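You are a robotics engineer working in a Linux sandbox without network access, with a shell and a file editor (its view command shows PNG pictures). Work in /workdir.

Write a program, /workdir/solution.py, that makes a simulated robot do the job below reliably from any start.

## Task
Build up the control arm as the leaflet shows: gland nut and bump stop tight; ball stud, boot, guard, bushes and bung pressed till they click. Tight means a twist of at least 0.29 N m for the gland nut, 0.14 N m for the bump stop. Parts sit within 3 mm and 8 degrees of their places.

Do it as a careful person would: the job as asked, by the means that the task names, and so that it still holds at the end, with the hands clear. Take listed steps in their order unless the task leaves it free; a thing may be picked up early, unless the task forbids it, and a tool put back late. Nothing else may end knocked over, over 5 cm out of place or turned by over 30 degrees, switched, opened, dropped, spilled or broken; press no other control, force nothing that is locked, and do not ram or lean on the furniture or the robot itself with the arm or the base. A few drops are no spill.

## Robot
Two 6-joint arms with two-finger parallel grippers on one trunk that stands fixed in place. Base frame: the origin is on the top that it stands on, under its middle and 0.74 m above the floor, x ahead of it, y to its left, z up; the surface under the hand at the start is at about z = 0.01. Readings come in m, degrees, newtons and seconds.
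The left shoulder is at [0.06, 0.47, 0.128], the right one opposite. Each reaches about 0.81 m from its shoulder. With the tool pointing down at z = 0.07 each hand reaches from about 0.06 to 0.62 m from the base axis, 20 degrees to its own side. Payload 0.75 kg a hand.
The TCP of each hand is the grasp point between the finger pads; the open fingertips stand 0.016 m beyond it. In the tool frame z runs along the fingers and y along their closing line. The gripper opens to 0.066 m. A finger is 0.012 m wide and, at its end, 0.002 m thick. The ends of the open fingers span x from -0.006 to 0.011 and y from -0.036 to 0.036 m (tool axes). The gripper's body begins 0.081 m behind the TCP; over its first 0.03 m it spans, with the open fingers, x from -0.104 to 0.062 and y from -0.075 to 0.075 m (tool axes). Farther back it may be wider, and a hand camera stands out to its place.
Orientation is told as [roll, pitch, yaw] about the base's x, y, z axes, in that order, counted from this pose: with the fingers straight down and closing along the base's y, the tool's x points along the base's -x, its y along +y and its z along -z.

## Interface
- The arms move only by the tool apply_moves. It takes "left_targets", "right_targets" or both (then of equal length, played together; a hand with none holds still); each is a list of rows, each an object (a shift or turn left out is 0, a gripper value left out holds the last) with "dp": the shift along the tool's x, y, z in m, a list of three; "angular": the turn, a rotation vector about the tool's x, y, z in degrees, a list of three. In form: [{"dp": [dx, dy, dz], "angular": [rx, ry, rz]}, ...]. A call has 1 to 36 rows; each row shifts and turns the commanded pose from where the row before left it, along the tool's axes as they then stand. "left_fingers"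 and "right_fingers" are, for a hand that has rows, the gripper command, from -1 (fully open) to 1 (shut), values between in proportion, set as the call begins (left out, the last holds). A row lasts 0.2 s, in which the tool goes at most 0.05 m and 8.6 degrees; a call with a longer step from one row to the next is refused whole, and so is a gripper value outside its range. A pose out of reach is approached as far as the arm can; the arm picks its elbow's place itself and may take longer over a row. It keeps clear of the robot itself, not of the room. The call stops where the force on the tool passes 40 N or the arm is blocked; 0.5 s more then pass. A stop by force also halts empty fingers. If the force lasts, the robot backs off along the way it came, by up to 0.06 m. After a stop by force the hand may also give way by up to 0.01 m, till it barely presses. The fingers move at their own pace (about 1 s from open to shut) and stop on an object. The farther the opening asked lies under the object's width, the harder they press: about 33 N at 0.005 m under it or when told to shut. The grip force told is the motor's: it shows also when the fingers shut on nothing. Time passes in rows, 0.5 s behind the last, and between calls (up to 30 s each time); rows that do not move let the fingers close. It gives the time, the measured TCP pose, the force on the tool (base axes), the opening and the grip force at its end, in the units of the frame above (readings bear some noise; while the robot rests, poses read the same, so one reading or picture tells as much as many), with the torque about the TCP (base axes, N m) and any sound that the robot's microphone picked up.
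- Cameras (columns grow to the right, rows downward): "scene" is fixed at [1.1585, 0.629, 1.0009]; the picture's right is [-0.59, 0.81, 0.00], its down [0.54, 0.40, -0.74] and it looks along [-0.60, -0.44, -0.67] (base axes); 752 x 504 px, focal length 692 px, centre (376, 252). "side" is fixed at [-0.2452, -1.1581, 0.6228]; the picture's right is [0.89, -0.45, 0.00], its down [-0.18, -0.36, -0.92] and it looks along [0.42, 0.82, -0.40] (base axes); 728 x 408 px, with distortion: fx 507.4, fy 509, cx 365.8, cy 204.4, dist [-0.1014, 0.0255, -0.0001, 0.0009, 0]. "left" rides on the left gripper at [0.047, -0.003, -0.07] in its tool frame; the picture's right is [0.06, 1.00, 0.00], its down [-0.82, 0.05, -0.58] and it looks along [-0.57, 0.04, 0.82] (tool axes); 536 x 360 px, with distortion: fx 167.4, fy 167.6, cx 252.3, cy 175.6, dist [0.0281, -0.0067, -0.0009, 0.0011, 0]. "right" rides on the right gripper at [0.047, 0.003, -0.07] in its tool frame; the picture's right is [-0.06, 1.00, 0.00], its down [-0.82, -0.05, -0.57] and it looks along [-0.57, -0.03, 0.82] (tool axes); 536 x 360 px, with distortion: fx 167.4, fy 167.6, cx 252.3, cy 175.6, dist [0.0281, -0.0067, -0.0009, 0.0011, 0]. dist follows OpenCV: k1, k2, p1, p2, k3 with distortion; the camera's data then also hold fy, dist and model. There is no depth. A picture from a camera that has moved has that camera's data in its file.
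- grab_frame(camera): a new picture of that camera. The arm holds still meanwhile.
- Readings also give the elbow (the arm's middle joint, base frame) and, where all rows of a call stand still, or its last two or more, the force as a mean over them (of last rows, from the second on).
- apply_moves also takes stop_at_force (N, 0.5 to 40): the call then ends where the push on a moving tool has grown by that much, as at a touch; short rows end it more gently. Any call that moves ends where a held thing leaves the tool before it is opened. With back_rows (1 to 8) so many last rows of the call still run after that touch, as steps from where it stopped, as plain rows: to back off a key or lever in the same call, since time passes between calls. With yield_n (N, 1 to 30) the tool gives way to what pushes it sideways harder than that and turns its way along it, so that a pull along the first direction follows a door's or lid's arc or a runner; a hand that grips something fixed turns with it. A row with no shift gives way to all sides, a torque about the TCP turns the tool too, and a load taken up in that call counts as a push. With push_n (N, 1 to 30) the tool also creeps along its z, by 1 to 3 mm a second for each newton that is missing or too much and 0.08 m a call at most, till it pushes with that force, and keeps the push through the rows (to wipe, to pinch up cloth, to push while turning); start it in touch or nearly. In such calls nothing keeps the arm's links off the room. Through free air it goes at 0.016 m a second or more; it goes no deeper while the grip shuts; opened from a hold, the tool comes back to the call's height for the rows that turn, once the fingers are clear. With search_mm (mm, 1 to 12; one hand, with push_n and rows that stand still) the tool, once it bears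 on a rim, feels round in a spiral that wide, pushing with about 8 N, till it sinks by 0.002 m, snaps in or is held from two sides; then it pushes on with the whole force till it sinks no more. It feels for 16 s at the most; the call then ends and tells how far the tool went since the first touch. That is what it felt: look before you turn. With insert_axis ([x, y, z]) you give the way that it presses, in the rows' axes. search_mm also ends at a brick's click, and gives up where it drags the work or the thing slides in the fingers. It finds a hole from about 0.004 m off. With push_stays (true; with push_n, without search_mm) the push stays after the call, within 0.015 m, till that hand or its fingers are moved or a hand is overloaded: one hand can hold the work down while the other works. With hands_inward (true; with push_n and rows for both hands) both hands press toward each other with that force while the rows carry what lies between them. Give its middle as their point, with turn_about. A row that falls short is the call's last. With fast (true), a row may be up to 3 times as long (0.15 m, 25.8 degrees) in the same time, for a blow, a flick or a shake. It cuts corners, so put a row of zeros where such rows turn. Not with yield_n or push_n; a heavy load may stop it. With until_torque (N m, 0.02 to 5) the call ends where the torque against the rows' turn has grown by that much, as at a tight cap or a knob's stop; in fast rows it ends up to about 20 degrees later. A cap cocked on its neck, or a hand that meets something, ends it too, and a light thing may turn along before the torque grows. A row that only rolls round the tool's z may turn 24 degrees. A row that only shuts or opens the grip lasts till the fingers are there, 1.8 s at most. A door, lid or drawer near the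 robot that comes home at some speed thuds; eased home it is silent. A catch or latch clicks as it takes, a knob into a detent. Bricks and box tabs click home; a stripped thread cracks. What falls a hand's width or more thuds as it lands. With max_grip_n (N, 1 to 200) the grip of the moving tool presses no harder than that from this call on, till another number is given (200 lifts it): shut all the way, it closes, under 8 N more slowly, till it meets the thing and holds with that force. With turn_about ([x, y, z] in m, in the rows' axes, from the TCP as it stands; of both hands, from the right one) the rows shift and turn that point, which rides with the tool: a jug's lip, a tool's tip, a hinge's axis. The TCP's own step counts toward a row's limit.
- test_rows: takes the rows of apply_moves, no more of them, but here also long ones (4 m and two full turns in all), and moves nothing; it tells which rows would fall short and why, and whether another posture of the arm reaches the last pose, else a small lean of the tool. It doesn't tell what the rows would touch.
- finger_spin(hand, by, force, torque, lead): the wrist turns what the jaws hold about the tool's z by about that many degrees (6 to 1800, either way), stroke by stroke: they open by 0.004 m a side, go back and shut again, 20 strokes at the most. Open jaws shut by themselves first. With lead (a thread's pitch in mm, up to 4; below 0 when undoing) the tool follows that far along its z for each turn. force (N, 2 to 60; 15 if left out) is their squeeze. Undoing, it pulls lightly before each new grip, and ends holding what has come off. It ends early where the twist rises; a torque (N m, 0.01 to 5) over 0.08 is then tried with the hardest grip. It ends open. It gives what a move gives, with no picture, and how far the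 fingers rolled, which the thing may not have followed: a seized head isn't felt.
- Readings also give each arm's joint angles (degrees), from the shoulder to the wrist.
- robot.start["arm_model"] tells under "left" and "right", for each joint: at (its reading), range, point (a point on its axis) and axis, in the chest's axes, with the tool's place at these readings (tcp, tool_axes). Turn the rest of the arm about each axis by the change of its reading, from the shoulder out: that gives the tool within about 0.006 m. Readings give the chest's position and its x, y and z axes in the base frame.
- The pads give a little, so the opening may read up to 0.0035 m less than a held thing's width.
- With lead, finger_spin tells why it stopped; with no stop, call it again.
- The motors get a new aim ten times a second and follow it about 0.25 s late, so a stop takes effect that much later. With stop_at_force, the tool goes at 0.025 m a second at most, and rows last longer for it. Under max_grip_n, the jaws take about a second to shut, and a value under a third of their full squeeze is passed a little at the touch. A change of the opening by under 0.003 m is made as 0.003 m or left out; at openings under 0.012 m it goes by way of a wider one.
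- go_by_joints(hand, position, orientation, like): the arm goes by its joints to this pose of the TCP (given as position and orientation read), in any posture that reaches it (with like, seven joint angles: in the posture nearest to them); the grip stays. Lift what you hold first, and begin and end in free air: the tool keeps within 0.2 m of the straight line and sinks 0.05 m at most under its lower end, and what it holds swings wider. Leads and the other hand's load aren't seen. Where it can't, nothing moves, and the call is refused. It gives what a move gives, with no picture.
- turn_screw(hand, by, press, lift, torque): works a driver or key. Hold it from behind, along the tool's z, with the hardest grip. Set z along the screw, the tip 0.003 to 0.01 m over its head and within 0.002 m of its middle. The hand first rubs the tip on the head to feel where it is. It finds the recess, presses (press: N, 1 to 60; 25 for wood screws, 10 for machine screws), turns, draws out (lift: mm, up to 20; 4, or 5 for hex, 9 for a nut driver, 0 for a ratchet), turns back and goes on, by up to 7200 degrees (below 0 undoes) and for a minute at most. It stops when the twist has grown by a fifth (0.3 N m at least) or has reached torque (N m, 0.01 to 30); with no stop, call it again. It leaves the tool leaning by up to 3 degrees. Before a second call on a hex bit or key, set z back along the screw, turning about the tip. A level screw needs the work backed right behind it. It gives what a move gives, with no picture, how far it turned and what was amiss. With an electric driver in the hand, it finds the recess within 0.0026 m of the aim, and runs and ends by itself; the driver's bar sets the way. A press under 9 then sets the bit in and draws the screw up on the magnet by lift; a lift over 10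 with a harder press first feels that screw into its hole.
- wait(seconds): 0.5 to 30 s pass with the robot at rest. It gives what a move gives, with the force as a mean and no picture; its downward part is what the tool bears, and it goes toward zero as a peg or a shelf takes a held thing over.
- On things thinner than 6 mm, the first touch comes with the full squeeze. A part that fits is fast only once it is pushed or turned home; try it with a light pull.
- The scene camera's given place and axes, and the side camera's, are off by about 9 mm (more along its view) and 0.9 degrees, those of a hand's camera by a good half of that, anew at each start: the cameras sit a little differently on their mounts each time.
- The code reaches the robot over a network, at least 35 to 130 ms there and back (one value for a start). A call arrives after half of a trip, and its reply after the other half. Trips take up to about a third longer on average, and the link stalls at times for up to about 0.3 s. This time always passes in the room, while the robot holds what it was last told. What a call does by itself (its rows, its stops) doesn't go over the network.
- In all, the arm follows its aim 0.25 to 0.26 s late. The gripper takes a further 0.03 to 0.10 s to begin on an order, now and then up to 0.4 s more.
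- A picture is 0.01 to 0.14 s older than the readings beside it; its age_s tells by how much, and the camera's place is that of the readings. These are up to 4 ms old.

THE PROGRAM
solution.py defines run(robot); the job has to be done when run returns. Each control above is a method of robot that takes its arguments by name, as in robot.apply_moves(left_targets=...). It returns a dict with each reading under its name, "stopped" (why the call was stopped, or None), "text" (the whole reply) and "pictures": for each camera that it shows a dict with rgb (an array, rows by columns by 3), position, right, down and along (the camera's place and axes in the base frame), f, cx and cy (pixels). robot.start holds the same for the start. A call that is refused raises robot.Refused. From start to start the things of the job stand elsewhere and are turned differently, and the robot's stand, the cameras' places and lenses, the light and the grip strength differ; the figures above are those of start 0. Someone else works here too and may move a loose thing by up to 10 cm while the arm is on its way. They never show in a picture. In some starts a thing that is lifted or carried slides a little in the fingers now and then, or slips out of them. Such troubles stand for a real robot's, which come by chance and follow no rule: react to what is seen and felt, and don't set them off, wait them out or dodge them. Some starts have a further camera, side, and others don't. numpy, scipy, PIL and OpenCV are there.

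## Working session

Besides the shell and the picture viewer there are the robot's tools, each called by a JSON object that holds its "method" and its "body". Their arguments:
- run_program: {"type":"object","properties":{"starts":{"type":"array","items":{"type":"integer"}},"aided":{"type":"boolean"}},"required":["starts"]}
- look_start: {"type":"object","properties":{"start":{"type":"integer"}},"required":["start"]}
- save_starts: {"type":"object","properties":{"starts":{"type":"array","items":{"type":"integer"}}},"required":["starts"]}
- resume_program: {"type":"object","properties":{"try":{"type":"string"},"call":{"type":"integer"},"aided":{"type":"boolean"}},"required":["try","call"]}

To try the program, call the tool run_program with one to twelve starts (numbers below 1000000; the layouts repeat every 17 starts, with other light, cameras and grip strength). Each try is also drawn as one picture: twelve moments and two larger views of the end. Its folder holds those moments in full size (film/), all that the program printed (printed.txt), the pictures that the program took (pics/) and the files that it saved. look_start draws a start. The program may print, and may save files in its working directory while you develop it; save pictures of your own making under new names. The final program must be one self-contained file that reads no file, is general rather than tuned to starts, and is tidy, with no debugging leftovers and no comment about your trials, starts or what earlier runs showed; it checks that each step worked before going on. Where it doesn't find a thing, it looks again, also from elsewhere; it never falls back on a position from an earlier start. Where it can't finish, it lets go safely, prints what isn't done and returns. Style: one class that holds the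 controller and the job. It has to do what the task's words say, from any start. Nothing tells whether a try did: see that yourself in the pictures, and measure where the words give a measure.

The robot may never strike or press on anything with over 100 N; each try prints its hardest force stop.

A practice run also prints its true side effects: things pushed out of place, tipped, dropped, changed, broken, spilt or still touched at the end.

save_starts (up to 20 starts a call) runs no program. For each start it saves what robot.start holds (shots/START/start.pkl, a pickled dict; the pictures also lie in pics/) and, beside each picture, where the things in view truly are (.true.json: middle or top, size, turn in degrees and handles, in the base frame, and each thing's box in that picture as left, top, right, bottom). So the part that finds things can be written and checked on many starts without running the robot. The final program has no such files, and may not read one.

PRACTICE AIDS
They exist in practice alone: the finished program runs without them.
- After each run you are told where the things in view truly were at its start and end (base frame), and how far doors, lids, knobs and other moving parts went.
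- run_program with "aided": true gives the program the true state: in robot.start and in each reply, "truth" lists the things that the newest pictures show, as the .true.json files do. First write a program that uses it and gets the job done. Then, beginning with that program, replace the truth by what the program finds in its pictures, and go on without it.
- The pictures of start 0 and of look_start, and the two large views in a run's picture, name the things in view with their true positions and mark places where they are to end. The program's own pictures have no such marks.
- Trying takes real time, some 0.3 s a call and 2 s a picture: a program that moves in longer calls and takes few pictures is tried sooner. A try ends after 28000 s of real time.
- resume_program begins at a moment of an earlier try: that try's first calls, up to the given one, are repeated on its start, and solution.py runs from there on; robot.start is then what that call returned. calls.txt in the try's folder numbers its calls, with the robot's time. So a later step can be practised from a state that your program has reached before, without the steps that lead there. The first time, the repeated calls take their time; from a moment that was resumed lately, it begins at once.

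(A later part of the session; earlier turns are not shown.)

```bash
cd /workdir; cat src/10_geometry.py src/20_vision.py
```

```text
"""Builds up the control arm: ball joint, bushes, sleeves, bump stop and bung.

Every thing is found by fitting its outline to the edges in the hand cameras'
pictures. The clamped arm on its plate also serves as the gauge against which
each robot arm's joint errors are measured.
"""
from functools import partial
from types import SimpleNamespace

import cv2
import numpy as np
from scipy.spatial.transform import Rotation

MM = 0.001
DEG = np.pi / 180
X_AXIS, Y_AXIS, Z_AXIS = np.eye(3)
HANDS = ("left", "right")


# ---------------------------------------------------------------- poses

def turn(vector):
    """The rotation matrix of a rotation vector."""
    return cv2.Rodrigues(np.asarray(vector, float))[0]


def turn_vector(rotation):
    return Rotation.from_matrix(rotation).as_rotvec()


def pose(position=(0, 0, 0), rotation=np.eye(3)):
    result = np.eye(4)
    result[:3, :3], result[:3, 3] = rotation, position
    return result


def inverse(frame):
    return pose(-frame[:3, :3].T @ frame[:3, 3], frame[:3, :3].T)


def nudge(twist):
    """The pose given by three shifts and a rotation vector."""
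    return pose(twist[:3], turn(twist[3:6]))


def twist_of(frame):
    return np.r_[frame[:3, 3], turn_vector(frame[:3, :3])]


def on_table(x, y, yaw=0.0):
    return pose((x, y, 0), turn(Z_AXIS * yaw))


def carry(frame, points):
    return points @ frame[:3, :3].T + frame[:3, 3]


def raised(frame, height):
    return pose(Z_AXIS * height) @ frame


def adjoint(frame):
    """Takes a twist in a frame's own axes into the axes that it is given in."""
    rotation = frame[:3, :3]
    return np.block([[rotation, np.cross(np.eye(3), frame[:3, 3]) @ rotation],
                     [np.zeros((3, 3)), rotation]])


def spread(shift, angle, frame=np.eye(4)):
    """A twist's covariance, from deviations (mm, degrees) in a frame's axes."""
    scale = np.r_[np.ones(3) * shift * MM, np.ones(3) * angle * DEG]
    root = adjoint(frame) * scale
    return root @ root.T


def unit(vectors):
    return vectors / (np.linalg.norm(vectors, axis=-1, keepdims=True) + 1e-12)


# ---------------------------------------------------------------- the arm

TOOL_DOWN = np.diag([-1.0, 1.0, -1.0])
JOINT_AXES = np.array([Z_AXIS, Y_AXIS, Y_AXIS, Z_AXIS, Y_AXIS, Z_AXIS])
LINKS = np.array([[0.05955, 0, 0.3], [0, 0, 0.2], [0, 0, 0.1], [0, 0, 0.1048],
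                  [0, 0, 0.095]])
# How far the six joints, the shoulder's place and its lean may be off their readings.
ARM_DOUBT = np.r_[np.array([1.5, 0.5, 0.5, 3.5, 2.5, 3]) * DEG, np.array([10, 4, 2]) * MM, [0.3 * DEG] * 2]


def arm_chain(shoulder, joints):
    """The tool's pose, and each joint's axis and a point on it."""
    rotation, points, axes = turn(Z_AXIS * joints[0]), [shoulder] * 2, [Z_AXIS]
    for axis, link, angle in zip(JOINT_AXES[1:], LINKS, joints[1:]):
        axes.append(rotation @ axis)
        rotation = rotation @ turn(axis * angle)
        points.append(points[-1] + rotation @ link)
    return pose(points[-1], rotation), np.array(axes), np.array(points[:-1])


def jacobian(shoulder, joints):
    """The tool's shift and turn, in base axes, for a turn of each joint."""
    tool, axes, points = arm_chain(shoulder, joints)
    return np.c_[np.cross(axes, tool[:3, 3] - points), axes].T


def wrist_offset(shoulder, tool):
    return tool[:3, 3] - tool[:3, 2] * LINKS[3:, 2].sum() - shoulder


def arm_joints(shoulder, tool):
    """The joint angles for a tool pose, with the elbow up and the wrist bent down."""
    wrist = wrist_offset(shoulder, tool)
    upper, fore = np.linalg.norm(LINKS[0]), LINKS[1:3, 2].sum()
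    bend = np.arccos(np.clip((wrist @ wrist - upper ** 2 - fore ** 2) / (2 * upper * fore), -1, 1))
    crank = np.arctan2(LINKS[0, 0], LINKS[0, 2])
    waist = np.arctan2(wrist[1], wrist[0])
    lean = (np.arctan2(np.hypot(*wrist[:2]), wrist[2])
            - np.arctan2(fore * np.sin(bend), upper + fore * np.cos(bend)))
    rest = (turn(Z_AXIS * waist) @ turn(Y_AXIS * (lean + bend))).T @ tool[:3, :3]
    return np.array([waist, lean - crank, bend + crank, np.arctan2(rest[1, 2], rest[0, 2]),
                     np.arccos(np.clip(rest[2, 2], -1, 1)), np.arctan2(rest[2, 1], -rest[2, 0])])




def true_pose(shoulder, errors, read):
    """Where the tool is when the arm, with these errors, reads this pose."""
    tool = arm_chain(np.zeros(3), arm_joints(shoulder, read) + errors[:6])[0]
    return pose(shoulder + errors[6:9], turn([*errors[9:], 0])) @ tool


def read_pose(shoulder, errors, tool):
    """What the arm reads when the tool truly is at this pose."""
    read = tool
    for _ in range(4):
        read = read @ inverse(true_pose(shoulder, errors, read)) @ tool
    return read


def robust_fit(residuals, start):
    """Least squares in which residuals far beyond 3 count little."""
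    values = np.array(start, float)
    for _ in range(3):
        base = residuals(values)
        slopes = np.stack([(residuals(values + step) - base) / 1e-6
                           for step in 1e-6 * np.eye(len(values))], 1)
        weights = np.ones(len(base))
        for _ in range(6):
            step = -np.linalg.solve((slopes.T * weights) @ slopes, slopes.T @ (weights * base))
            weights = 1 / (1 + ((base + slopes @ step) / 3) ** 2)
        values += step
    return values


# ---------------------------------------------------------------- pictures

OPPONENT = np.array([[0.33, 0.34, 0.33], [0.9, -0.9, 0], [-0.6, -0.6, 1.2]], np.float32)
DIRECTIONS = 16


def make_view(picture):
    """A picture with its lens and its read pose, as brightness and two hues."""
    u, _, v = np.linalg.svd(np.c_[picture["right"], picture["down"], picture["along"]])
    rgb = np.asarray(picture["rgb"], np.float32)
    return SimpleNamespace(
        rgb=rgb, image=rgb @ OPPONENT.T, read=pose(picture["position"], u @ v),
        focal=np.array([picture["f"], picture.get("fy", picture["f"])]),
        centre=np.array([picture["cx"], picture["cy"]]) - 0.5,
        lens=np.array(picture.get("dist", np.zeros(5))),
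        masked=np.zeros(rgb.shape[:2], bool), slopes={})


def pixels(view, points):
    """Where points, given in the camera's axes, show in the picture."""
    depth = np.maximum(points[..., 2], 1e-3)
    x, y = points[..., 0] / depth, points[..., 1] / depth
    k1, k2, p1, p2, k3 = view.lens
    r2 = np.minimum(x * x + y * y, 4.5)
    gain = 1 + r2 * (k1 + r2 * (k2 + r2 * k3)) + np.clip(2 * (p1 * y + p2 * x), -0.1, 0.1)
    return np.stack([x * gain + p2 * r2, y * gain + p1 * r2], -1) * view.focal + view.centre


def pixel_index(view, spots):
    """Rows and columns; spots outside fall on the picture's masked border."""
    rows, columns = view.masked.shape
    return (np.clip(spots[..., 1] + 0.5, 0, rows - 1).astype(int),
            np.clip(spots[..., 0] + 0.5, 0, columns - 1).astype(int))


def in_sight(view, spots):
    return ~view.masked[pixel_index(view, spots)]


def sample(image, spots):
    spots = spots.astype(np.float32)
    return cv2.remap(image, spots[..., 0], spots[..., 1], cv2.INTER_LINEAR,
                     borderMode=cv2.BORDER_REPLICATE)


def cover(view, bodies, margin):
    """The pixels that convex bodies (corners in the camera's axes) take up."""
    area = np.zeros(view.masked.shape, np.uint8)
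    for corners in bodies:
        spots = np.clip(pixels(view, corners), -20000, 20000)
        cv2.fillConvexPoly(area, cv2.convexHull(np.round(spots).astype(np.int32)), 1)
    return cv2.dilate(area, cv2.getStructuringElement(cv2.MORPH_ELLIPSE, (2 * margin + 1,) * 2)) > 0


def project_edges(view, points, tangents):
    """Edge points in the picture, and their outward normals there."""
    spots = pixels(view, points)
    along = unit(pixels(view, points + 1e-4 * tangents) - spots)
    return spots, np.stack([-along[..., 1], along[..., 0]], -1)


def find_edges(view, spots, normals, polarity, reach):
    """For each spot: how far along its normal the picture's edge lies, how clear
    it is, and whether it gets brighter there (polarity tells what is expected)."""
    steps = np.arange(-reach - 1, reach + 1.01, 0.5)
    lines = spots[:, None] + steps[:, None] * normals[:, None]
    sideways = (normals[:, ::-1] * [1, -1])[:, None]
    profile = sum(sample(view.image, lines + k * sideways) for k in (-1, 0, 1)) / 3
    change, places = profile[:, 3:] - profile[:, :-3], (steps[3:] + steps[:-3]) / 2
    slope = np.linalg.norm(change, axis=2)
    peaks = np.zeros_like(slope)
    peaks[:, 1:-1] = (slope[:, 1:-1] >= slope[:, :-2]) & (slope[:, 1:-1] > slope[:, 2:])
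    peaks *= np.where(polarity[:, None] * change[..., 0] < -0.3 * slope, 0.1, 1)
    contrast = slope / (30 + (profile[:, 3:, 0] + profile[:, :-3, 0]) / 2)
    merit = peaks * contrast / (contrast + 0.25) * np.exp(-0.8 * (places / reach) ** 2)
    rows, best = np.arange(len(spots)), np.clip(merit.argmax(1), 1, len(places) - 2)
    before, top, after = (slope[rows, best + k] for k in (-1, 0, 1))
    fine = np.clip(0.25 * (before - after) / np.minimum(before - 2 * top + after, -1e-6), -0.25, 0.25)
    strength = contrast[rows, best] ** 2
    return (places[best] + fine, peaks[rows, best] * strength / (strength + 0.08 ** 2),
            change[rows, best, 0] / (top + 1e-6))


def fit_outline(view, guess, outline, doubt, reach):
    """Moves a thing's pose in the camera's axes till its outline lies on edges.

    outline(eye) gives the edges seen from a point, doubt is the covariance of the
    guess in the thing's axes, reach the first search range in pixels. The result's
    support is the share of the outline in sight that lies on an edge.
    """
    prior = np.zeros((7, 7))
    prior[:6, :6], prior[6, 6] = np.linalg.inv(doubt), 1 / 0.12 ** 2
    found = SimpleNamespace(pose=guess, support=0.0, seen=0.0, count=0.0, knowledge=np.zeros((6, 6)))
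    rounds = 4 + int(4 * np.log(reach / 2))
    for width in np.r_[np.geomspace(reach, 2, rounds), 2]:
        edges = outline(inverse(found.pose)[:3, 3])
        spots, normals = project_edges(view, carry(found.pose, edges[:, :3]),
                                       edges[:, 3:6] @ found.pose[:3, :3].T)
        seen = in_sight(view, spots)
        if seen.sum() < 8:
            found.support = found.seen = found.count = 0.0
            break
        found.seen = edges[seen, 6].sum() / edges[:, 6].sum()
        edges, spots, normals = edges[seen], spots[seen], normals[seen]
        offsets, clarity, rising = find_edges(view, spots, normals, edges[:, 7], width)
        by_shift = np.stack([((pixels(view, carry(found.pose, edges[:, :3] + 1e-5 * axis)) - spots)
                              * normals).sum(1) / 1e-5 for axis in np.eye(3)], 1)
        slopes = np.c_[by_shift, np.cross(edges[:, :3], by_shift), rising]
        pull = prior @ np.r_[twist_of(inverse(guess) @ found.pose), 0]
        step = np.zeros(7)
        for scale in (1.0, 0.5, 0.25, 0.25):
            weights = clarity * edges[:, 6] / (1 + ((offsets - slopes @ step) / (scale * width)) ** 2)
            knowledge = (slopes.T * weights) @ slopes * (2 / width) ** 2
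            step = np.linalg.solve(knowledge + prior, slopes.T @ (weights * offsets) * (2 / width) ** 2 - pull)
        on_edge = (np.abs(offsets - slopes @ step) < 0.9) * np.minimum(2 * clarity, 1)
        found.pose, found.knowledge = found.pose @ nudge(step), knowledge[:6, :6]
        found.count = on_edge @ edges[:, 6]
        found.support = found.count / edges[:, 6].sum()
    return found


def slope_maps(view, slack):
    """For each direction: how clearly an edge runs within slack pixels, across which
    the picture gets brighter that way; then the same for edges of either kind."""
    if slack not in view.slopes:
        smooth = cv2.GaussianBlur(view.image, (0, 0), 0.9)
        across, down = cv2.Sobel(smooth, -1, 1, 0) / 8, cv2.Sobel(smooth, -1, 0, 1) / 8
        disc = cv2.getStructuringElement(cv2.MORPH_ELLIPSE, (2 * slack + 1,) * 2)
        maps = np.zeros((DIRECTIONS,) + view.masked.shape, np.float32)
        for k in range(DIRECTIONS // 2):
            cos, sin = (np.float32(f(2 * np.pi * k / DIRECTIONS)) for f in (np.cos, np.sin))
            change = across * cos + down * sin
            slope = np.linalg.norm(change, axis=2)
            clear = np.maximum(slope - 1.5 * np.linalg.norm(down * cos - across * sin, axis=2), 0)
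            clear = clear / (clear + 0.02 * (30 + smooth[..., 0]))
            for index, sign in ((k, 1), (k + DIRECTIONS // 2, -1)):
                fitting = clear * (sign * change[..., 0] > -0.3 * slope) * ~view.masked
                maps[index] = cv2.GaussianBlur(cv2.dilate(fitting, disc), (0, 0), 0.6 * slack)
        view.slopes[slack] = np.r_[maps, np.maximum(maps, np.roll(maps, DIRECTIONS // 2, 0))]
    return view.slopes[slack]


def rate_places(view, edges, places, slack):
    """How well an outline matches at each place (x, y, yaw) on the table: the summed
    edge clarity and the share of the outline that is in sight."""
    maps, to_camera = slope_maps(view, slack), inverse(view.camera)
    weights = edges[:, 6] / edges[:, 6].sum()
    matches, shares = [], []
    for batch in np.array_split(places, 1 + len(places) * len(edges) // 100000):
        turns = to_camera[:3, :3] @ Rotation.from_rotvec(batch[:, 2:] * Z_AXIS).as_matrix()
        turns = turns.transpose(0, 2, 1)
        points = edges[:, :3] @ turns + carry(to_camera, batch * [1, 1, 0])[:, None]
        spots, normals = project_edges(view, points, edges[:, 3:6] @ turns)
        angle = np.arctan2(normals[..., 1], normals[..., 0]) + np.pi * (edges[:, 7] < 0)
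        layer = np.round(angle * DIRECTIONS / (2 * np.pi)).astype(int) % DIRECTIONS
        rows, columns = pixel_index(view, spots)
        seen = ~view.masked[rows, columns]
        matches.append((maps[layer + DIRECTIONS * (edges[:, 7] == 0), rows, columns] * seen) @ weights)
        shares.append(seen @ weights)
    return np.concatenate(matches), np.concatenate(shares)


def grid(*ranges):
    return np.stack(np.meshgrid(*ranges, indexing="ij"), -1).reshape(-1, len(ranges))


def best_places(places, scores, apart, count):
    """The best places that differ by more than apart in some coordinate."""
    chosen, scores = [], scores.copy()
    while len(chosen) < count and len(scores) and scores.max() > 0:
        chosen.append(places[scores.argmax()])
        scores[(np.abs(places - chosen[-1]) < apart).all(1)] = 0
    return chosen


# ---------------------------------------------------------------- outlines
# An outline is an array of edge points. Its columns are the position, the tangent
# (anticlockwise round the thing as seen), a weight, and the polarity: 1 where the
# picture should be brighter outside, -1 where darker, 0 where either may be.

def edge_rows(points, tangents, weight, polarity):
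    rows = np.empty((len(points), 8))
    rows[:, :3], rows[:, 3:6], rows[:, 6], rows[:, 7] = points, tangents, weight, polarity
    return rows[rows[:, 6] > 0]


def line_edges(start, end, count, polarity, weight=1.0):
    start, end = np.asarray(start, float), np.asarray(end, float)
    return edge_rows(start + np.outer((np.arange(count) + 0.5) / count, end - start),
                     unit(end - start), weight, polarity)


def spokes(count):
    """Level unit vectors all round, and the tangents that go with them."""
    angles = np.arange(count) * 2 * np.pi / count
    outward = np.c_[np.cos(angles), np.sin(angles), np.zeros(count)]
    return outward, outward[:, [1, 0, 2]] * [-1, 1, 1]


def rounded(points, outward, upward, eye, radius):
    """Where the silhouette of a level edge runs if the edge is rounded off."""
    sight = unit(np.c_[((eye - points) * outward).sum(1), eye[2] - points[:, 2]])
    return points + radius * ((np.abs(sight[:, 1:]) - 1) * outward
                              + (np.abs(sight[:, :1]) - 1) * upward * Z_AXIS)


def post_edges(post, eye):
    """The edges of an upright cylinder, which may be bored."""
    outward, tangents = spokes(int(np.clip(post.radius / 0.6 / MM, 8, 40)))
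    rim = post.centre + post.radius * outward
    near = ((eye - rim) * outward).sum(1) > 0
    edges = [edge_rows(rounded(rim + post.top * Z_AXIS, outward, 1, eye, post.rounding), tangents,
                       np.where(near, post.near_weight, 1), np.where(near, -1, post.polarity)),
             edge_rows(rounded(rim + post.foot * Z_AXIS, outward, -1, eye, post.rounding), tangents,
                       near * post.foot_weight, post.polarity),
             edge_rows(post.centre + post.bore * outward + post.top * Z_AXIS, tangents,
                       0.5 * (post.bore > 0), 1)]
    away = (eye - post.centre) * [1, 1, 0]
    if np.linalg.norm(away) > 1.25 * post.radius and post.top - post.foot > 6 * MM:
        for side in (-1, 1):
            angle = side * np.arccos(post.radius / np.linalg.norm(away))
            flank = post.centre + post.radius * turn(Z_AXIS * angle) @ unit(away)
            ends = (flank + post.foot * Z_AXIS, flank + post.top * Z_AXIS)[::side]
            edges.append(line_edges(*ends, int((post.top - post.foot) / 0.005) + 1, post.polarity))
    return np.vstack(edges) * [1, 1, 1, 1, 1, 1, post.weight, 1]


def slab_edges(slab, eye):
    """The silhouette of a level slab: the foot of its near sides, the top of the far."""
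    edges = [np.empty((0, 8))]
    for start, end, outward, count in zip(slab.corners, np.roll(slab.corners, -1, 0),
                                          slab.outward, slab.counts):
        if count:
            near = (eye - start) @ outward > 0
            level = Z_AXIS * (slab.foot if near else slab.top)
            line = line_edges(start + level, end + level, count, 1 if near else slab.polarity)
            line[:, :3] = rounded(line[:, :3], outward, -1 if near else 1, eye, slab.rounding)
            edges.append(line)
    return np.vstack(edges)


def hides(solid, points, eye, margin=MM):
    """Which points a post or slab hides from the eye."""
    rays = eye - points
    levels = (np.array([[solid.foot + 0.5 * MM], [solid.top - 0.8 * MM]]) - points[:, 2]) / rays[:, 2]
    enter, leave = np.maximum(levels.min(0), 0), np.minimum(levels.max(0), 1)
    if hasattr(solid, "radius"):
        offset, run = (points - solid.centre)[:, :2], rays[:, :2]
        a, b = (run * run).sum(1) + 1e-12, (offset * run).sum(1)
        root = np.sqrt(np.maximum(b * b - a * ((offset * offset).sum(1) - (solid.radius + margin) ** 2), 0))
        return np.minimum(leave, (root - b) / a) > np.maximum(enter, -(root + b) / a)
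    speed = rays @ solid.outward.T + 1e-12
    crossing = ((solid.corners * solid.outward).sum(1) + margin - points @ solid.outward.T) / speed
    return (np.minimum(leave, np.where(speed > 0, crossing, 1).min(1))
            > np.maximum(enter, np.where(speed < 0, crossing, 0).max(1)))


def solids_outline(solids, eye):
    """The edges of posts and slabs that none of the others hides."""
    each = [(post_edges if hasattr(solid, "radius") else slab_edges)(solid, eye) for solid in solids]
    edges, owner = np.vstack(each), np.repeat(np.arange(len(each)), [len(e) for e in each])
    hidden = np.any([hides(solid, edges[:, :3], eye) & (owner != k) for k, solid in enumerate(solids)], 0)
    return edges[~hidden]


def turned_outline(kind, eye):
    """The silhouette and the visible rims of a turned part."""
    outward, tangents = spokes(48)
    radius, height = kind.profile.T
    run, rise = np.diff(kind.profile, axis=0).T
    # Each band's normal is (rise, -run); the foot and the top close the profile.
    normal = unit(np.r_[[[0, -1]], np.c_[rise, -run], [[0, 1]]])
    base = np.r_[kind.profile[:1], kind.profile]
    facing = normal[:, :1] * (outward @ eye - base[:, :1]) + normal[:, 1:] * (eye[2] - base[:, 1:]) > 0
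    ring, spoke = np.nonzero(facing[:-1] != facing[1:])
    convex = normal[:-1, 0] * normal[1:, 1] - normal[:-1, 1] * normal[1:, 0] > 0
    points = [radius[ring, None] * outward[spoke] + height[ring, None] * Z_AXIS]
    sense = np.sign((eye[2] - height[ring]) * (normal[ring, 0] + normal[ring + 1, 0])
                    - (outward[spoke] @ eye - radius[ring]) * (normal[ring, 1] + normal[ring + 1, 1]))
    edges = [edge_rows(points[0], tangents[spoke] * sense[:, None],
                       convex[ring] * radius[ring] / kind.radius, kind.polarity)]
    distance, bearing = np.hypot(*eye[:2]) + 1e-9, np.arctan2(eye[1], eye[0])
    for k in np.flatnonzero(rise > 0.9 * MM):
        cosine = (radius[k] + run[k] / rise[k] * (eye[2] - height[k])) / distance
        if abs(cosine) < 0.95:
            length = np.hypot(run[k], rise[k]) * np.sqrt(1 - cosine ** 2) * distance / np.linalg.norm(eye)
            share = length * 48 / (2 * np.pi * kind.radius)
            for side in (-1, 1):
                angle = bearing + side * np.arccos(cosine)
                ends = [(r * np.cos(angle), r * np.sin(angle), z) for r, z in kind.profile[k:k + 2]]
                edges.append(line_edges(*ends[::side], int(share) + 1, kind.polarity, share / (int(share) + 1)))
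    for r, z, polarity, weight in kind.rims:
        # A rim of the profile counts here only where it is no silhouette.
        at = np.flatnonzero(np.hypot(radius - r, height - z) < 1e-6)
        shown = facing[at[0]] & facing[at[0] + 1] if len(at) else (eye[2] - z) * (z - kind.height / 2) > 0
        edges.append(edge_rows(r * outward + z * Z_AXIS, tangents * np.sign(eye[2] - z),
                               shown * weight * r / kind.radius, polarity))
    edges = np.vstack(edges)
    rays = eye - edges[:, :3]
    along = (kind.slices[:, 1] - edges[:, 2:3]) / (rays[:, 2:] + 1e-9)
    passing = np.hypot(edges[:, :1] + along * rays[:, :1], edges[:, 1:2] + along * rays[:, 1:2])
    return edges[~((along > 1e-3) & (passing < kind.slices[:, 0] - 0.1 * MM)).any(1)]
```

```bash
cd /workdir; cat src/30_things.py src/35_parts.py src/50_core.py
```

```text
# ---------------------------------------------------------------- the things (mm)

def post(x, y, radius, foot, top, bore=0, rounding=0, polarity=1, near_weight=0.0,
         foot_weight=1.0, weight=1.0):
    return SimpleNamespace(centre=np.array([x, y, 0]) * MM, radius=radius * MM, foot=foot * MM,
                           top=top * MM, bore=bore * MM, rounding=rounding * MM, polarity=polarity,
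                           near_weight=near_weight, foot_weight=foot_weight, weight=weight)


def slab(corners, foot, top, counts, rounding=0, polarity=1):
    corners = np.c_[corners, np.zeros(len(corners))] * MM
    outward = np.cross(unit(np.roll(corners, -1, 0) - corners), Z_AXIS)
    return SimpleNamespace(corners=corners, outward=outward, foot=foot * MM, top=top * MM,
                           counts=counts, rounding=rounding * MM, polarity=polarity)


# The fixture's axes: from the middle of its plate's foot, y towards the ball joint.
HOUSING, SMALL_EYE, LARGE_EYE = (-37.6, 155.9), (-62.4, -80.0), (62.7, -150.4)
PAD, BOSS = (-39.2, 60.6), (14.8, -70.1)
FIXTURE = [
    slab([(-107, -200), (107, -200), (107, 200), (-107, 200)], 0, 10.1, (40, 70, 40, 70), 0.4, 0),
    slab([(-58.6, 130), (-57.9, 48), (-18.7, 48), (-19.1, 130)], 31.3, 51, (20, 0, 20, 0), 1.9),
    slab([(-57.5, 40), (-78.4, -55), (-20, -55), (-20, 40)], 31.3, 51, (20, 0, 0, 0), 1.9),
    slab([(-5.9, -75), (31.9, -136), (65.4, -115), (-2.4, -12)], 31.3, 51, (12, 0, 24, 0), 1.9),
    slab([(-37.2, -2.6), (57.3, -2.6), (57.3, 14.2), (-37.2, 14.2)], 51, 59.5, (16, 3, 16, 3)),
    slab([(22, -6), (56, -6), (56, 18), (22, 18)], 10, 50, (0, 0, 0, 0)),
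    post(*HOUSING, 26.6, 31.4, 53.4, rounding=1.2),
    post(*HOUSING, 21.6, 53.4, 63.5, bore=18.1, polarity=-1, foot_weight=0),
    post(*SMALL_EYE, 26.1, 23.2, 57.6, bore=19.3, rounding=-1.2, near_weight=0.2),
    post(*LARGE_EYE, 29.8, 23.2, 57.6, bore=23.2, rounding=-1.2, near_weight=0.2),
    post(*PAD, 18, 51, 54.3, polarity=0, near_weight=0.5, foot_weight=0),
    post(*PAD, 3.8, 54.3, 62, polarity=-1),
    post(*BOSS, 14, 51, 61.9, bore=6.8, near_weight=0.5),
] + [post(x, y, 6.7, 10.1, 14.8, polarity=0, weight=0.3) for x in (-93.8, 93.8) for y in (-186.8, 186.8)]

# A finger in the tool's axes, with y counted outward from its pad.
FINGER = np.array([(x, y, z) for z, xs, ys in ((16, (-1.6, 8.3), (0, 2)), (-30, (-18.4, 18), (4.6, 22.3)),
                                               (-45, (-24, 20), (6, 25)), (-78, (-22, 20), (4, 26)))
                   for x in xs for y in ys]) * MM
KNUCKLE = grid((0, 26), (0, 26), (-45, -62)) * MM


def both_fingers(points, opening):
    return [(points + Y_AXIS * opening / 2) * [1, side, 1] for side in (-1, 1)]


def finger_outline(opening, _eye):
    corners = np.array([(14.7, 16.1, -16.5), (8.5, 2.5, 14.4), (7.3, 0, 15.8), (-0.6, 0, 15.9),
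                        (-2.2, 0.2, 14.1), (-21.3, 5.5, -38)]) * MM
    return np.vstack([line_edges(*finger[k:k + 2][::side], count, 1)
                      for side, finger in zip((-1, 1), both_fingers(corners, opening))
                      for k, count in ((0, 20), (2, 6), (4, 24))])


def turned(profile, rims, polarity, **traits):
    """A turned part: its profile (radius, height) from the foot up, and the rims
    that show as edges (radius, height, polarity, weight)."""
    profile = np.array(profile, float) * MM
    slices = np.vstack([np.linspace(a, b, 2 + int((b[1] - a[1]) / 0.003))
                        for a, b in zip(profile, profile[1:])])
    return SimpleNamespace(profile=profile, slices=slices, radius=profile[:, 0].max(),
                           height=profile[-1, 1], polarity=polarity,
                           rims=[(r * MM, z * MM, sign, weight) for r, z, sign, weight in rims], **traits)


KINDS = {
    "ball cup": turned([(17.5, 0), (17.9, 17)], [(17.9, 17, -1, 1), (14, 17, 1, 1)], 0),
    "ball stud": turned([(4, 0), (8.2, 2), (11.4, 5.3), (13.3, 9.2), (13.9, 13.3), (13.3, 17.4), (11.4, 21.3),
                         (7.6, 25), (7.4, 48), (5.9, 70), (4.7, 70.1), (4.7, 93)], [], 0),
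    "bearing ring": turned([(17.7, 0), (17.8, 9)], [(10.5, 9, 1, 1)], 0),
    "gland nut": turned([(25.8, 0), (25.8, 12.5), (15.2, 12.6), (15.2, 17)], [(11.4, 17, 1, 0.5)], 0),
    "joint boot": turned([(18.4, 0), (18.5, 9), (19.4, 12), (17.1, 17), (12, 21), (11.6, 23)], [], 1),
    "stud guard": turned([(23, 0), (22, 25), (17.8, 31), (10, 36.5), (10, 63), (13, 63.1), (13, 66.4)], [(5.2, 66.4, 1, 2)], 0),
    "large arm bush": turned([(22.4, 0), (23, 36), (27.8, 36.1), (27.8, 43), (26.6, 44.5)], [(9.4, 44.5, 1, 1)], 1),
    "small arm bush": turned([(18.4, 0), (19, 36), (23.8, 36.1), (23.8, 43), (22.6, 44.5)], [(9.4, 44.5, 1, 1)], 1),
    "bush sleeve": turned([(8.7, 0), (8.8, 48)], [(5.85, 48, 1, 2)], 1),
    "bump stop": turned([(17, 0), (17, 10), (13, 11), (15.3, 14), (15.3, 22), (11, 23), (12.5, 26.5), (5.7, 40)], [], 0),
    "drain bung": turned([(5.5, 0), (6.5, 10), (11.2, 10.1), (11.2, 18.5), (10.2, 20)], [], 0),
}


# ---------------------------------------------------------------- the job

def tool_pose(position, yaw=0.0, pitch=0.0):
    """A tool pose; with a pitch below 0 the fingers point ahead (degrees)."""
    return pose(position, turn(Z_AXIS * yaw * DEG) @ turn(Y_AXIS * pitch * DEG) @ TOOL_DOWN)


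def between(start, end, share):
    swing = turn_vector(start[:3, :3].T @ end[:3, :3])
    return pose(start[:3, 3] + share * (end - start)[:3, 3], start[:3, :3] @ turn(share * swing))


def row_of(step):
    return {"dp": step[:3, 3].tolist(), "angular": (turn_vector(step[:3, :3]) / DEG).tolist()}


def whitener(covariance):
    return np.linalg.inv(np.linalg.cholesky(covariance))


WIDEST = 0.066
STILL = {"dp": [0, 0, 0]}


class Job:
    def __init__(self, robot):
        self.robot, self.readings, self.sounds = robot, robot.start, []
        self.arms = [SimpleNamespace(
            hand=hand, side=side, errors=np.zeros(len(ARM_DOUBT)), sightings=[], held=None,
            shoulder=np.add(robot.start["chest position"], robot.start["arm_model"][hand]["point"][1]))
            for hand, side in zip(HANDS, (1, -1))]
        for arm in self.arms:
            arm.stated_mount = inverse(self.read(arm)) @ make_view(robot.start["pictures"][arm.hand]).read
            arm.mount = arm.stated_mount
        self.fixture = None

    # ------------------------------------------------------------ moving

    def act(self, control, **arguments):
        self.readings = getattr(self.robot, control)(**arguments)
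        return self.readings

    def read(self, arm):
        angles = Rotation.from_euler("xyz", self.readings[arm.hand + "_orientation"], degrees=True)
        return pose(self.readings[arm.hand + "_position"], angles.as_matrix() @ TOOL_DOWN)

    def tool(self, arm):
        return true_pose(arm.shoulder, arm.errors, self.read(arm))

    def opening(self, arm):
        return self.readings[arm.hand + "_gripper_width"]

    def play(self, arm, rows, opening=None, **options):
        """Runs rows; tells whether they ran to their end."""
        if opening is not None:
            options[arm.hand + "_fingers"] = float(np.clip(1 - 2 * opening / WIDEST, -1, 1))
        for first in range(0, len(rows), 36):
            reply = self.act("apply_moves", **{arm.hand + "_targets": rows[first:first + 36]}, **options)
            if reply["stopped"] or "out of reach" in reply["text"]:
                return False
        return True

    def move(self, arm, *stations, step=0.04, **options):
        """Takes the tool through true poses, in straight lines."""
        way = [self.read(arm)]
        for station in stations:
            start, end = way[-1], read_pose(arm.shoulder, arm.errors, station)
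            twist = twist_of(inverse(start) @ end)
            count = 1 + int(max(np.linalg.norm(twist[:3]) / step, np.linalg.norm(twist[3:]) / (8.3 * DEG)))
            way += [between(start, end, (k + 1) / count) for k in range(count)]
        return self.play(arm, [row_of(inverse(a) @ b) for a, b in zip(way, way[1:])], **options)

    def sink(self, arm, goal, heights, **options):
        """Comes down on a pose in ever shorter steps, each of which takes up what the
        joints' friction has left over from the one before."""
        for height in heights:
            if self.tool(arm)[2, 3] > goal[2, 3] + (height + 0.7) * MM:
                if not self.move(arm, raised(goal, height * MM), step=0.006, **options):
                    return False
        return True

    # ------------------------------------------------------------ seeing

    def look(self, arm):
        view = make_view(self.robot.grab_frame(camera=arm.hand)["pictures"][arm.hand])
        view.arm, view.opening = arm, self.opening(arm)
        view.tool_read = view.read @ inverse(arm.stated_mount)
        return self.locate(view)

    def locate(self, view):
        """Works out where a hand's picture was truly taken, and masks the fingers in it."""
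        arm = view.arm
        view.camera = true_pose(arm.shoulder, arm.errors, view.tool_read) @ arm.mount
        view.masked = cover(view, [carry(inverse(arm.mount), body) for shape in (FINGER, KNUCKLE)
                                   for body in both_fingers(shape, view.opening)], 4)
        view.masked[:3] = view.masked[-3:] = view.masked[:, :3] = view.masked[:, -3:] = True
        view.slopes = {}
        return view

    def fit_mount(self, arm, views):
        """Finds how the camera sits on the hand, from where the open fingers show."""
        steady = SimpleNamespace(**vars(views[0]))
        steady.image = np.percentile([view.rgb for view in views], 70, axis=0).astype(np.float32) @ OPPONENT.T
        steady.masked = np.zeros_like(steady.masked)
        fingers = fit_outline(steady, inverse(arm.stated_mount), partial(finger_outline, WIDEST),
                              spread([4, 4, 7], 0.35, arm.stated_mount), 25)
        if fingers.support > 0.7:
            arm.mount = inverse(fingers.pose)
        return fingers.support > 0.7

    def search_fixture(self, view):
        places = grid(np.arange(0.2, 0.5, 0.012), np.arange(-0.25, 0.25, 0.012), np.arange(-24, 25, 4) * DEG)
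        edges = solids_outline(FIXTURE, view.camera[:3, 3] - places.mean(0))
        matches, shares = rate_places(view, edges[edges[:, 6] > 0.6][::3], places, 4)
        fits = [self.fit_fixture(view, on_table(*place), 15, 4, 14)
                for place in best_places(places, matches / (shares + 0.15), [0.03, 0.03, 6 * DEG], 6)]
        return max(fits, key=lambda fit: fit.count * fit.support)

    def fit_fixture(self, view, guess, shift, angle, reach):
        guess = inverse(view.camera) @ guess
        doubt = spread(shift, angle, inverse(guess)) + spread([shift, shift, 0], [0, 0, angle / 2])
        return fit_outline(view, guess, partial(solids_outline, FIXTURE), doubt, reach)

    def gauge(self, view, fit):
        """Keeps a picture's sighting of the fixture, and fits the arms' errors to all so far."""
        fit = self.fit_fixture(view, view.camera @ fit.pose, 20, 5, 4)
        if fit.support < 0.6 or fit.count < 130:
            return False
        to_tool = adjoint(view.arm.mount @ fit.pose)
        doubt = to_tool @ np.linalg.inv(fit.knowledge / 4 + np.eye(6)) @ to_tool.T + spread(0.5, 0.15)
        view.arm.sightings.append((view.tool_read, view.arm.mount @ fit.pose, whitener(doubt)))

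        def residuals(values):
            rows = []
            for arm, errors in zip(self.arms, values[3:].reshape(2, -1)):
                rows += [weights @ twist_of(inverse(true_pose(arm.shoulder, errors, read))
                                            @ on_table(*values[:3]) @ inverse(seen))
                         for read, seen, weights in arm.sightings]
                # The errors all but cancel in the place of a tool held straight ahead.
                ahead = tool_pose(arm.shoulder + 0.45 * X_AXIS)
                rows += [errors / ARM_DOUBT, (true_pose(arm.shoulder, errors, ahead) - ahead)[:3, 3] / (1.5 * MM)]
            return np.concatenate(rows)

        seen = view.camera @ fit.pose
        values = robust_fit(residuals, np.r_[seen[:2, 3], np.arctan2(seen[1, 0], seen[0, 0]),
                                             self.arms[0].errors, self.arms[1].errors])
        self.fixture = on_table(*values[:3])
        self.arms[0].errors, self.arms[1].errors = values[3:].reshape(2, -1)
        return True

    def park(self, arm):
        self.move(arm, tool_pose((0.34, arm.side * 0.5, 0.24), -30 * arm.side))

    def survey(self, arm):
        views = []
        for x, y, z, yaw in [(0.34, y, 0.24, -90) for y in (0.58, 0.41, 0.24, 0.07)] + [(0.3, 0.05, 0.2, 0)]:
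            self.move(arm, tool_pose((x, arm.side * y, z), arm.side * yaw), opening=WIDEST)
            views.append(self.look(arm))
        self.fit_mount(arm, views)
        self.gauge(views[-1], self.search_fixture(self.locate(views[-1])))
        for x, y, z, yaw, pitch in ((0.22, 0, 0.14, 20, -15), (0.22, 0.1, 0.15, -20, -25),
                                    (0.4, 0.12, 0.15, -45, 0), (0.36, 0.22, 0.16, -100, -25)):
            self.move(arm, tool_pose((x, arm.side * y, z), arm.side * yaw, pitch))
            views.append(self.look(arm))
            self.gauge(views[-1], self.fit_fixture(views[-1], self.fixture, 5, 1.5, 12))
        return views
```

```bash
cd /workdir/dev; for f in harness.py build.py x0.py data.py lib.py util.py show.py layouts.py t_nest.py; do echo "#### $f"; cat $f; done
```

```text
#### harness.py


# ================================================================ dev harness
import pickle, time, base64, traceback
np.set_printoptions(precision=2, suppress=True, linewidth=200)
class Proxy:
    def __init__(s, robot):
        s._r = robot; s.start = robot.start; s.Refused = robot.Refused; s.log = []; s.last = robot.start
        s.truth = robot.start.get('truth'); s.out = open('out.txt', 'w'); s.n = BASE
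    def __getattr__(s, name):
        def call(**k):
            r = getattr(s._r, name)(**k); s.n += 1
            if r.get('truth'): s.truth = r['truth']
            if name == 'grab_frame':
                s.log.append(dict(name='pic', n=s.n, cam=k['camera'], tag='', pic=r['pictures'][k['camera']], truth=r.get('truth'),
                                  state={a: b for a, b in s.last.items() if a not in ('pictures', 'text', 'truth')}))
            else:
                if 'clock' in r: s.last = r
                s.log.append(dict(name=name, n=s.n, args=k, reply={a: b for a, b in r.items() if a != 'pictures'}))
            return r
        return call
P = None
def pr(*a):
    if P is None: print(*a)
    else: print(f'[{P.n} {P.last["clock"]:.0f}s]', *a, file=P.out, flush=True)
USUAL = ('clock', 'left_', 'right_', 'chest', 'left joints', 'right joints', 'text', 'pictures', 'truth', 'stopped')
def extra(r): return {k: v for k, v in r.items() if not k.startswith(USUAL) or (k == 'stopped' and v)}
def tw(T): return np.r_[T[:3, 3] * 1e3, turn_vector(T[:3, :3]) / DEG].round(1)
def lean(T): return np.r_[T[:3, 3] * 1e3, T[:2, 2] / DEG].round(1)
def truth(name): return [(np.array(t['centre']) * 1e3, t['tilt']) for t in P.truth or [] if t['name'] == name]
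def state_of(job): return {k: v for k, v in vars(job).items() if k not in ('robot', 'readings')}
def checkpoint(job, tag):
    pickle.dump(state_of(job), open(f'state_{P.n}.pkl', 'wb')); pr('CHECKPOINT', P.n, tag)
STATE, BASE = None, 0
def run(robot):
    global P
    P = Proxy(robot)
    if STATE:
        job = Job.__new__(Job); vars(job).update(pickle.loads(base64.b64decode(STATE))); job.robot, job.readings = P, robot.start
    else:
        job = Job(P)
    t = time.process_time()
    try: exp(job)
    except Exception: pr(traceback.format_exc()); print('EXCEPTION')
    finally:
        pr('cpu', round(time.process_time() - t)); pickle.dump(P.log, open('log.pkl', 'wb'))
#### build.py
import sys,glob,base64
src=''.join(open(f).read() for f in sorted(glob.glob('/workdir/src/[1-8]*.py')))
if len(sys.argv)==1: src+=open('/workdir/src/90_run.py').read()
else:
    src+=open('/workdir/dev/harness.py').read()+''.join(open('/workdir/dev/'+f).read() for f in sys.argv[1].split('+'))
    if len(sys.argv)>2: src+='\nBASE = '+sys.argv[3]+'\nSTATE = %r\n'%base64.b64encode(open(glob.glob(f'/workdir/runs/{sys.argv[2]}*/state_{sys.argv[3]}.pkl')[0],'rb').read())
compile(src,'solution.py','exec'); open('/workdir/solution.py','w').write(src)
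#### x0.py
TIP = np.array([2.5, 0, 16]) * MM
GRIP = {'ball cup': 10, 'ball stud': 72, 'bearing ring': 3.5, 'gland nut': 3, 'joint boot': 3, 'stud guard': 10, 'large arm bush': 37, 'small arm bush': 37, 'bush sleeve': 30, 'bump stop': 3, 'drain bung': 11.5}
def st(j, arm, tag):
    r = j.readings; pr(tag, 'tip', lean(inverse(j.fixture) @ j.tool(arm) @ pose(TIP)), 'w', round(j.opening(arm) * 1e3, 1), r[arm.hand + '_grasp_force'], 'F', r[arm.hand + '_ft_force'], r[arm.hand + '_ft_torque'], extra(r))
def up(j, arm, z=0.2):
    T = j.tool(arm)
    if T[2, 3] < z: j.move(arm, raised(T, z - T[2, 3]))
def pick(j, arm, name, which=0, yaw=None):
    kind = KINDS[name]; o = partial(turned_outline, kind)
    c = truth(name)[which][0] * MM
    if yaw is None: yaw = np.arctan2(*(c - arm.shoulder)[1::-1]) / DEG
    grasp = tool_pose((0, 0, GRIP[name] * MM), yaw) @ pose(-TIP)
    part = on_table(*c[:2])
    j.move(arm, raised(part @ grasp, 0.15 - grasp[2, 3]), opening=WIDEST)
    for hgt in (0.05, 0.012):
        j.move(arm, raised(part @ grasp, kind.height - GRIP[name] * MM + hgt), step=0.015)
        v = j.look(arm); c = truth(name)[which][0] * MM
        G = inverse(v.camera) @ on_table(*c[:2])
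        f = fit_outline(v, G, o, spread([4, 4, 1], [.3, .3, .01]), 8)
        part = v.camera @ f.pose; pr(name, 'seen-true', lean(inverse(on_table(*c[:2])) @ part), round(f.support, 2), round(f.count)); part = on_table(*part[:2, 3])
    j.sink(arm, part @ grasp, (12, 5, 1, 0, 0)); pr('grasp err', tw(inverse(part @ grasp) @ j.tool(arm)))
    j.play(arm, [STILL], 0); st(j, arm, 'shut')
    arm.held = inverse(j.tool(arm)) @ part; arm.kind = kind; arm.name = name
    j.move(arm, raised(j.tool(arm), 0.05), step=0.02)
    inhand(j, arm); up(j, arm, 0.15)
def inhand(j, arm, v=None):
    v = v or j.look(arm)
    f = fit_outline(v, inverse(arm.mount) @ arm.held, partial(turned_outline, arm.kind), spread(1.5, [3, 3, .01], pose((0, 0, GRIP[arm.name] * MM))), 8)
    new = arm.mount @ f.pose
    pr('inhand', lean(arm.held), '->', lean(new), round(f.support, 2), round(f.count), 'world', carry(v.camera @ f.pose, Z_AXIS * arm.kind.height / 2) * 1e3, truth(arm.name))
    arm.held = new
def part_body(kind):
    return [(spokes(16)[0][:, None] * kind.profile[k:k + 2, :1] + kind.profile[k:k + 2, 1:] * Z_AXIS).reshape(-1, 3) for k in range(len(kind.profile) - 1)]
def goal_for(j, arm, F, seat, z, yaw):
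    want = tool_pose((0, 0, 0), yaw) @ arm.held
    return F @ pose(np.r_[seat, z] * MM, turn(Z_AXIS * np.arctan2(want[1, 0], want[0, 0]))) @ inverse(arm.held)
def rel(j, arm, F, seat): return lean(inverse(F @ pose(np.r_[seat, 0] * MM)) @ j.tool(arm) @ arm.held)
def hover(j, arm, seat, z, yaw):
    g = goal_for(j, arm, j.fixture, seat, z, yaw)
    up(j, arm, g[2, 3] + 0.04)
    j.move(arm, raised(g, 0.045), step=0.03); j.sink(arm, g, (25, 14))
    v = j.look(arm)
    v.masked |= cover(v, [carry(inverse(arm.mount) @ arm.held, b) for b in part_body(arm.kind)], 4)
    f = j.fit_fixture(v, j.fixture, 1.5, 0.4, 5); F = v.camera @ f.pose
    pr('local', lean(inverse(j.fixture @ pose(np.r_[seat, z] * MM)) @ F @ pose(np.r_[seat, z] * MM)), round(f.support, 2), round(f.count))
    j.sink(arm, goal_for(j, arm, F, seat, z, yaw), (7, 2.5)); pr('over', rel(j, arm, F, seat))
    return F
def relax(j, arm):
    for _ in range(4):
        f = j.readings[arm.hand + '_ft_force'][2]
        if f < 5: break
        j.move(arm, raised(j.tool(arm), (f - 1) * 0.7 * MM), step=0.01)
    st(j, arm, 'relaxed')
def release(j, arm, name):
    relax(j, arm); j.play(arm, [STILL], j.opening(arm) + 0.012); j.move(arm, raised(j.tool(arm), 0.04), opening=WIDEST, step=0.015); j.look(arm); pr('released', truth(name)); up(j, arm, 0.18)
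def down(j, arm, F, seat, zs, yaw):
    for z in zs:
        j.move(arm, goal_for(j, arm, F, seat, z, yaw), step=0.004); pr(z, rel(j, arm, F, seat), j.readings[arm.hand + '_ft_force'], extra(j.readings))
def push(j, arm, F, seat, ns):
    for n in ns:
        j.play(arm, [STILL] * 10, push_n=n); j.look(arm); pr(n, rel(j, arm, F, seat), truth(arm.name)); st(j, arm, 'push')
        if 'heard' in j.readings: break
#### data.py
# offline: calibrated views of the data runs (best-fit model that uses the truth)
from t_cal import *
import os
if not os.path.exists('/workdir/tmp/cams.pkl'):
    import t_kin2 as K
    out={}
    for run in K.SOL:
        for h in HANDS:
            x,a,r,c,tool=K.solve(run,h,['dq','sag','base','tilt']); M=inverse(nudge(x[4:10]))@K.C[run,h]['M']
            out[run,h]=([tool(a,v.q,weight_torques(SH[h],v.q))@M for v in views_of(run,h)[0]],on_table(*(K.SOL[run][0]+x[:3])))
    pickle.dump(out,open('/workdir/tmp/cams.pkl','wb'))
CAMS=pickle.load(open('/workdir/tmp/cams.pkl','rb')); RUNS=list(dict.fromkeys(k[0] for k in CAMS))
def calibrated(run,h):
    V=views_of(run,h)[0]
    for v,c in zip(V,CAMS[run,h][0]): v.camera=c
    return [v for v in V if abs(v.q[3])<2]
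def crop(v,im,c,sc,w=60,hh=70):
    uv=pixels(v,carry(inverse(v.camera),np.array(c))).astype(int)
    return np.pad(im,((hh*sc,hh*sc),(w*sc,w*sc),(0,0)))[uv[1]*sc:(uv[1]+2*hh)*sc,uv[0]*sc:(uv[0]+2*w)*sc]
#### lib.py
import glob,pickle,time
for f in sorted(glob.glob('/workdir/src/[1-8]*.py')): exec(compile(open(f).read(),f,'exec'))
exec(open('/workdir/dev/old_weight.py').read())
from util import pics,sheet,rundir,load
SH={'left':np.array([0.06,0.47,0.128]),'right':np.array([0.06,-0.47,0.128])}
def toolof(s,h): return pose(s[h+'_position'],Rotation.from_euler('xyz',s[h+'_orientation'],degrees=True).as_matrix()@TOOL_DOWN)
def overlay(view,items,sc=2,gamma=0.8):
    im=cv2.resize((255*(view.rgb/255.)**gamma).astype(np.uint8),None,fx=sc,fy=sc,interpolation=cv2.INTER_CUBIC)
    for T,outline in items:
        e=outline(inverse(T)[:3,3]); uv=pixels(view,carry(T,e[:,:3]))
        for p,ok in zip(uv,in_sight(view,uv)):
            if ok: cv2.circle(im,tuple(np.round(((p+.5)*sc-.5)*8).astype(int)),7,(255,0,0),-1,cv2.LINE_AA,3)
    return im
#### util.py
import pickle,glob,numpy as np,cv2
from PIL import Image
def rundir(n): return sorted(glob.glob(f'/workdir/runs/{n:03d}_*'))[0] if isinstance(n,int) else f'/workdir/runs/{n[0]:03d}_start{n[1]}'
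def load(n): return pickle.load(open(rundir(n)+'/log.pkl','rb'))
def pics(n): return [e for e in load(n) if e['name']=='pic']
def sheet(ims,cols,fn='/workdir/tmp/a.png'):
    h=max(i.shape[0] for i in ims); w=max(i.shape[1] for i in ims)
    rows=(len(ims)+cols-1)//cols
    W=np.zeros((rows*h,cols*w,3),np.uint8)
    for k,i in enumerate(ims):
        if i.ndim==2: i=np.dstack([i]*3)
        W[k//cols*h:k//cols*h+i.shape[0],k%cols*w:k%cols*w+i.shape[1]]=i
    Image.fromarray(W).save(fn)
def Kof(p): return np.array([[p['f'],0,p['cx']],[0,p.get('fy',p['f']),p['cy']],[0,0,1.]]),np.array(p.get('dist',np.zeros(5)),float)
def Rof(p):
    R=np.stack([p['right'],p['down'],p['along']],1); u,_,v=np.linalg.svd(R); return u@v
def ray(p,uv):
    K,D=Kof(p); n=cv2.undistortPoints(np.array(uv,float).reshape(-1,1,2),K,D).reshape(-1,2)
    return np.c_[n,np.ones(len(n))]@Rof(p).T
def back(p,uv,z):
    r=ray(p,uv); return p['position']+r*((z-p['position'][2])/r[:,2])[:,None]
def start(s): return pickle.load(open(f'/workdir/shots/{s}/start.pkl','rb'))
np.set_printoptions(precision=4,suppress=True,linewidth=170)
#### show.py
# show.py run[,start] n1 n2 ... : pictures by call number
import sys
from util import *
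r=tuple(map(int,sys.argv[1].split(','))); r=r[0] if len(r)==1 else r
P={e['n']:e for e in pics(r)}
ims=[]
for n in sys.argv[2:]:
    n=min(P,key=lambda k:abs(k-int(n)-0.1))
    im=(255*(P[n]['pic']['rgb']/255.)**0.75).astype(np.uint8)
    if P[n]['cam'] in('left','right'): im=im[:300,20:500].copy()
    cv2.putText(im,str(n),(3,im.shape[0]-6),0,0.5,(255,255,0),1); ims.append(im)
sheet(ims,min(3,len(ims)))
#### layouts.py
import json,glob
from util import *
FIX={}
def things(s):
    T={}
    for f in glob.glob(f'/workdir/shots/{s}/pics/*.true.json'):
        for t in json.load(open(f))['things']: T[t['name'],tuple(t['centre'])]=t
    return list(T.values())
if __name__=='__main__':
  ims=[]
  for s in range(17):
    im=np.full((290,480,3),255,np.uint8); px=lambda p:(int(240-p[1]*330),int(275-p[0]*330))
    for y in(.47,-.47): cv2.circle(im,px((.06,y)),33,(0,0,0),1); cv2.circle(im,px((.06,y)),int(.56*330),(200,200,200),1)
    for t in things(s):
        c=np.array(t['centre'][:2])
        if t['name'] in('leaflet','parts bin'):
            a=np.radians(t['yaw']); R=np.array([[np.cos(a),-np.sin(a)],[np.sin(a),np.cos(a)]])
            cv2.polylines(im,[np.array([px(c+R@(np.array(k)*t['size'][:2])/2) for k in((1,1),(1,-1),(-1,-1),(-1,1))])],True,(0,0,255))
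        else:
            cv2.circle(im,px(c),int(t['size'][0]*165),(255,0,0),-1); cv2.putText(im,t['name'].split()[-1][:4],px(c+[0,-.025]),0,.35,(0,0,0))
    cv2.putText(im,str(s),(5,20),0,.6,(0,0,0)); cv2.rectangle(im,(0,0),(479,289),(0,0,0)); ims.append(im)
  sheet(ims,4)
#### t_nest.py
from data import *
ims=[]; k=turned([(21,4),(21,18)],[(21,18,-1,1),(14.5,18,1,1)],0); o=partial(turned_outline,k)
B=np.array([(-96.5,-210,2),(-96.5,210,2),(76,210,265),(76,-210,265)])*MM
lo=lambda eye:np.vstack([line_edges(B[(i+1)%4],B[i],40,-1) for i in range(4)])
big=[]
for run in RUNS[2:10]:
    V=calibrated(run,'left'); F=CAMS[run,'left'][1]; c=carry(F,np.array([.035,.277,0]))
    W=[v for v in V if in_sight(v,pixels(v,carry(inverse(v.camera),c+spokes(8)[0]*.04))).all()]
    for v in sorted(W,key=lambda v:np.linalg.norm(v.camera[:3,3]-c))[:1]:
        pl=grid(np.arange(-10,11)*0.003+c[0],np.arange(-10,11)*0.003+c[1],[0]); m,s=rate_places(v,o(v.camera[:3,3]-c),pl,1)
        f=fit_outline(v,inverse(v.camera)@on_table(*pl[m.argmax()]),o,spread([3,3,.1],.01),3); print(run,(inverse(F)@v.camera@f.pose)[:3,3],f.support)
        ims.append(crop(v,overlay(v,[(f.pose,o)],3),c,3,33,33))
    if run==RUNS[4]:
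        t=[t for t in V[0].truth if t['name']=='leaflet'][0]; L=on_table(*t['centre'][:2],(t['yaw']+90)*DEG)
        big=[overlay(v,[(inverse(v.camera)@L,lo)],1) for v in(V[3],V[5],V[9])]
sheet([np.hstack(ims),np.hstack(big)],1)
```

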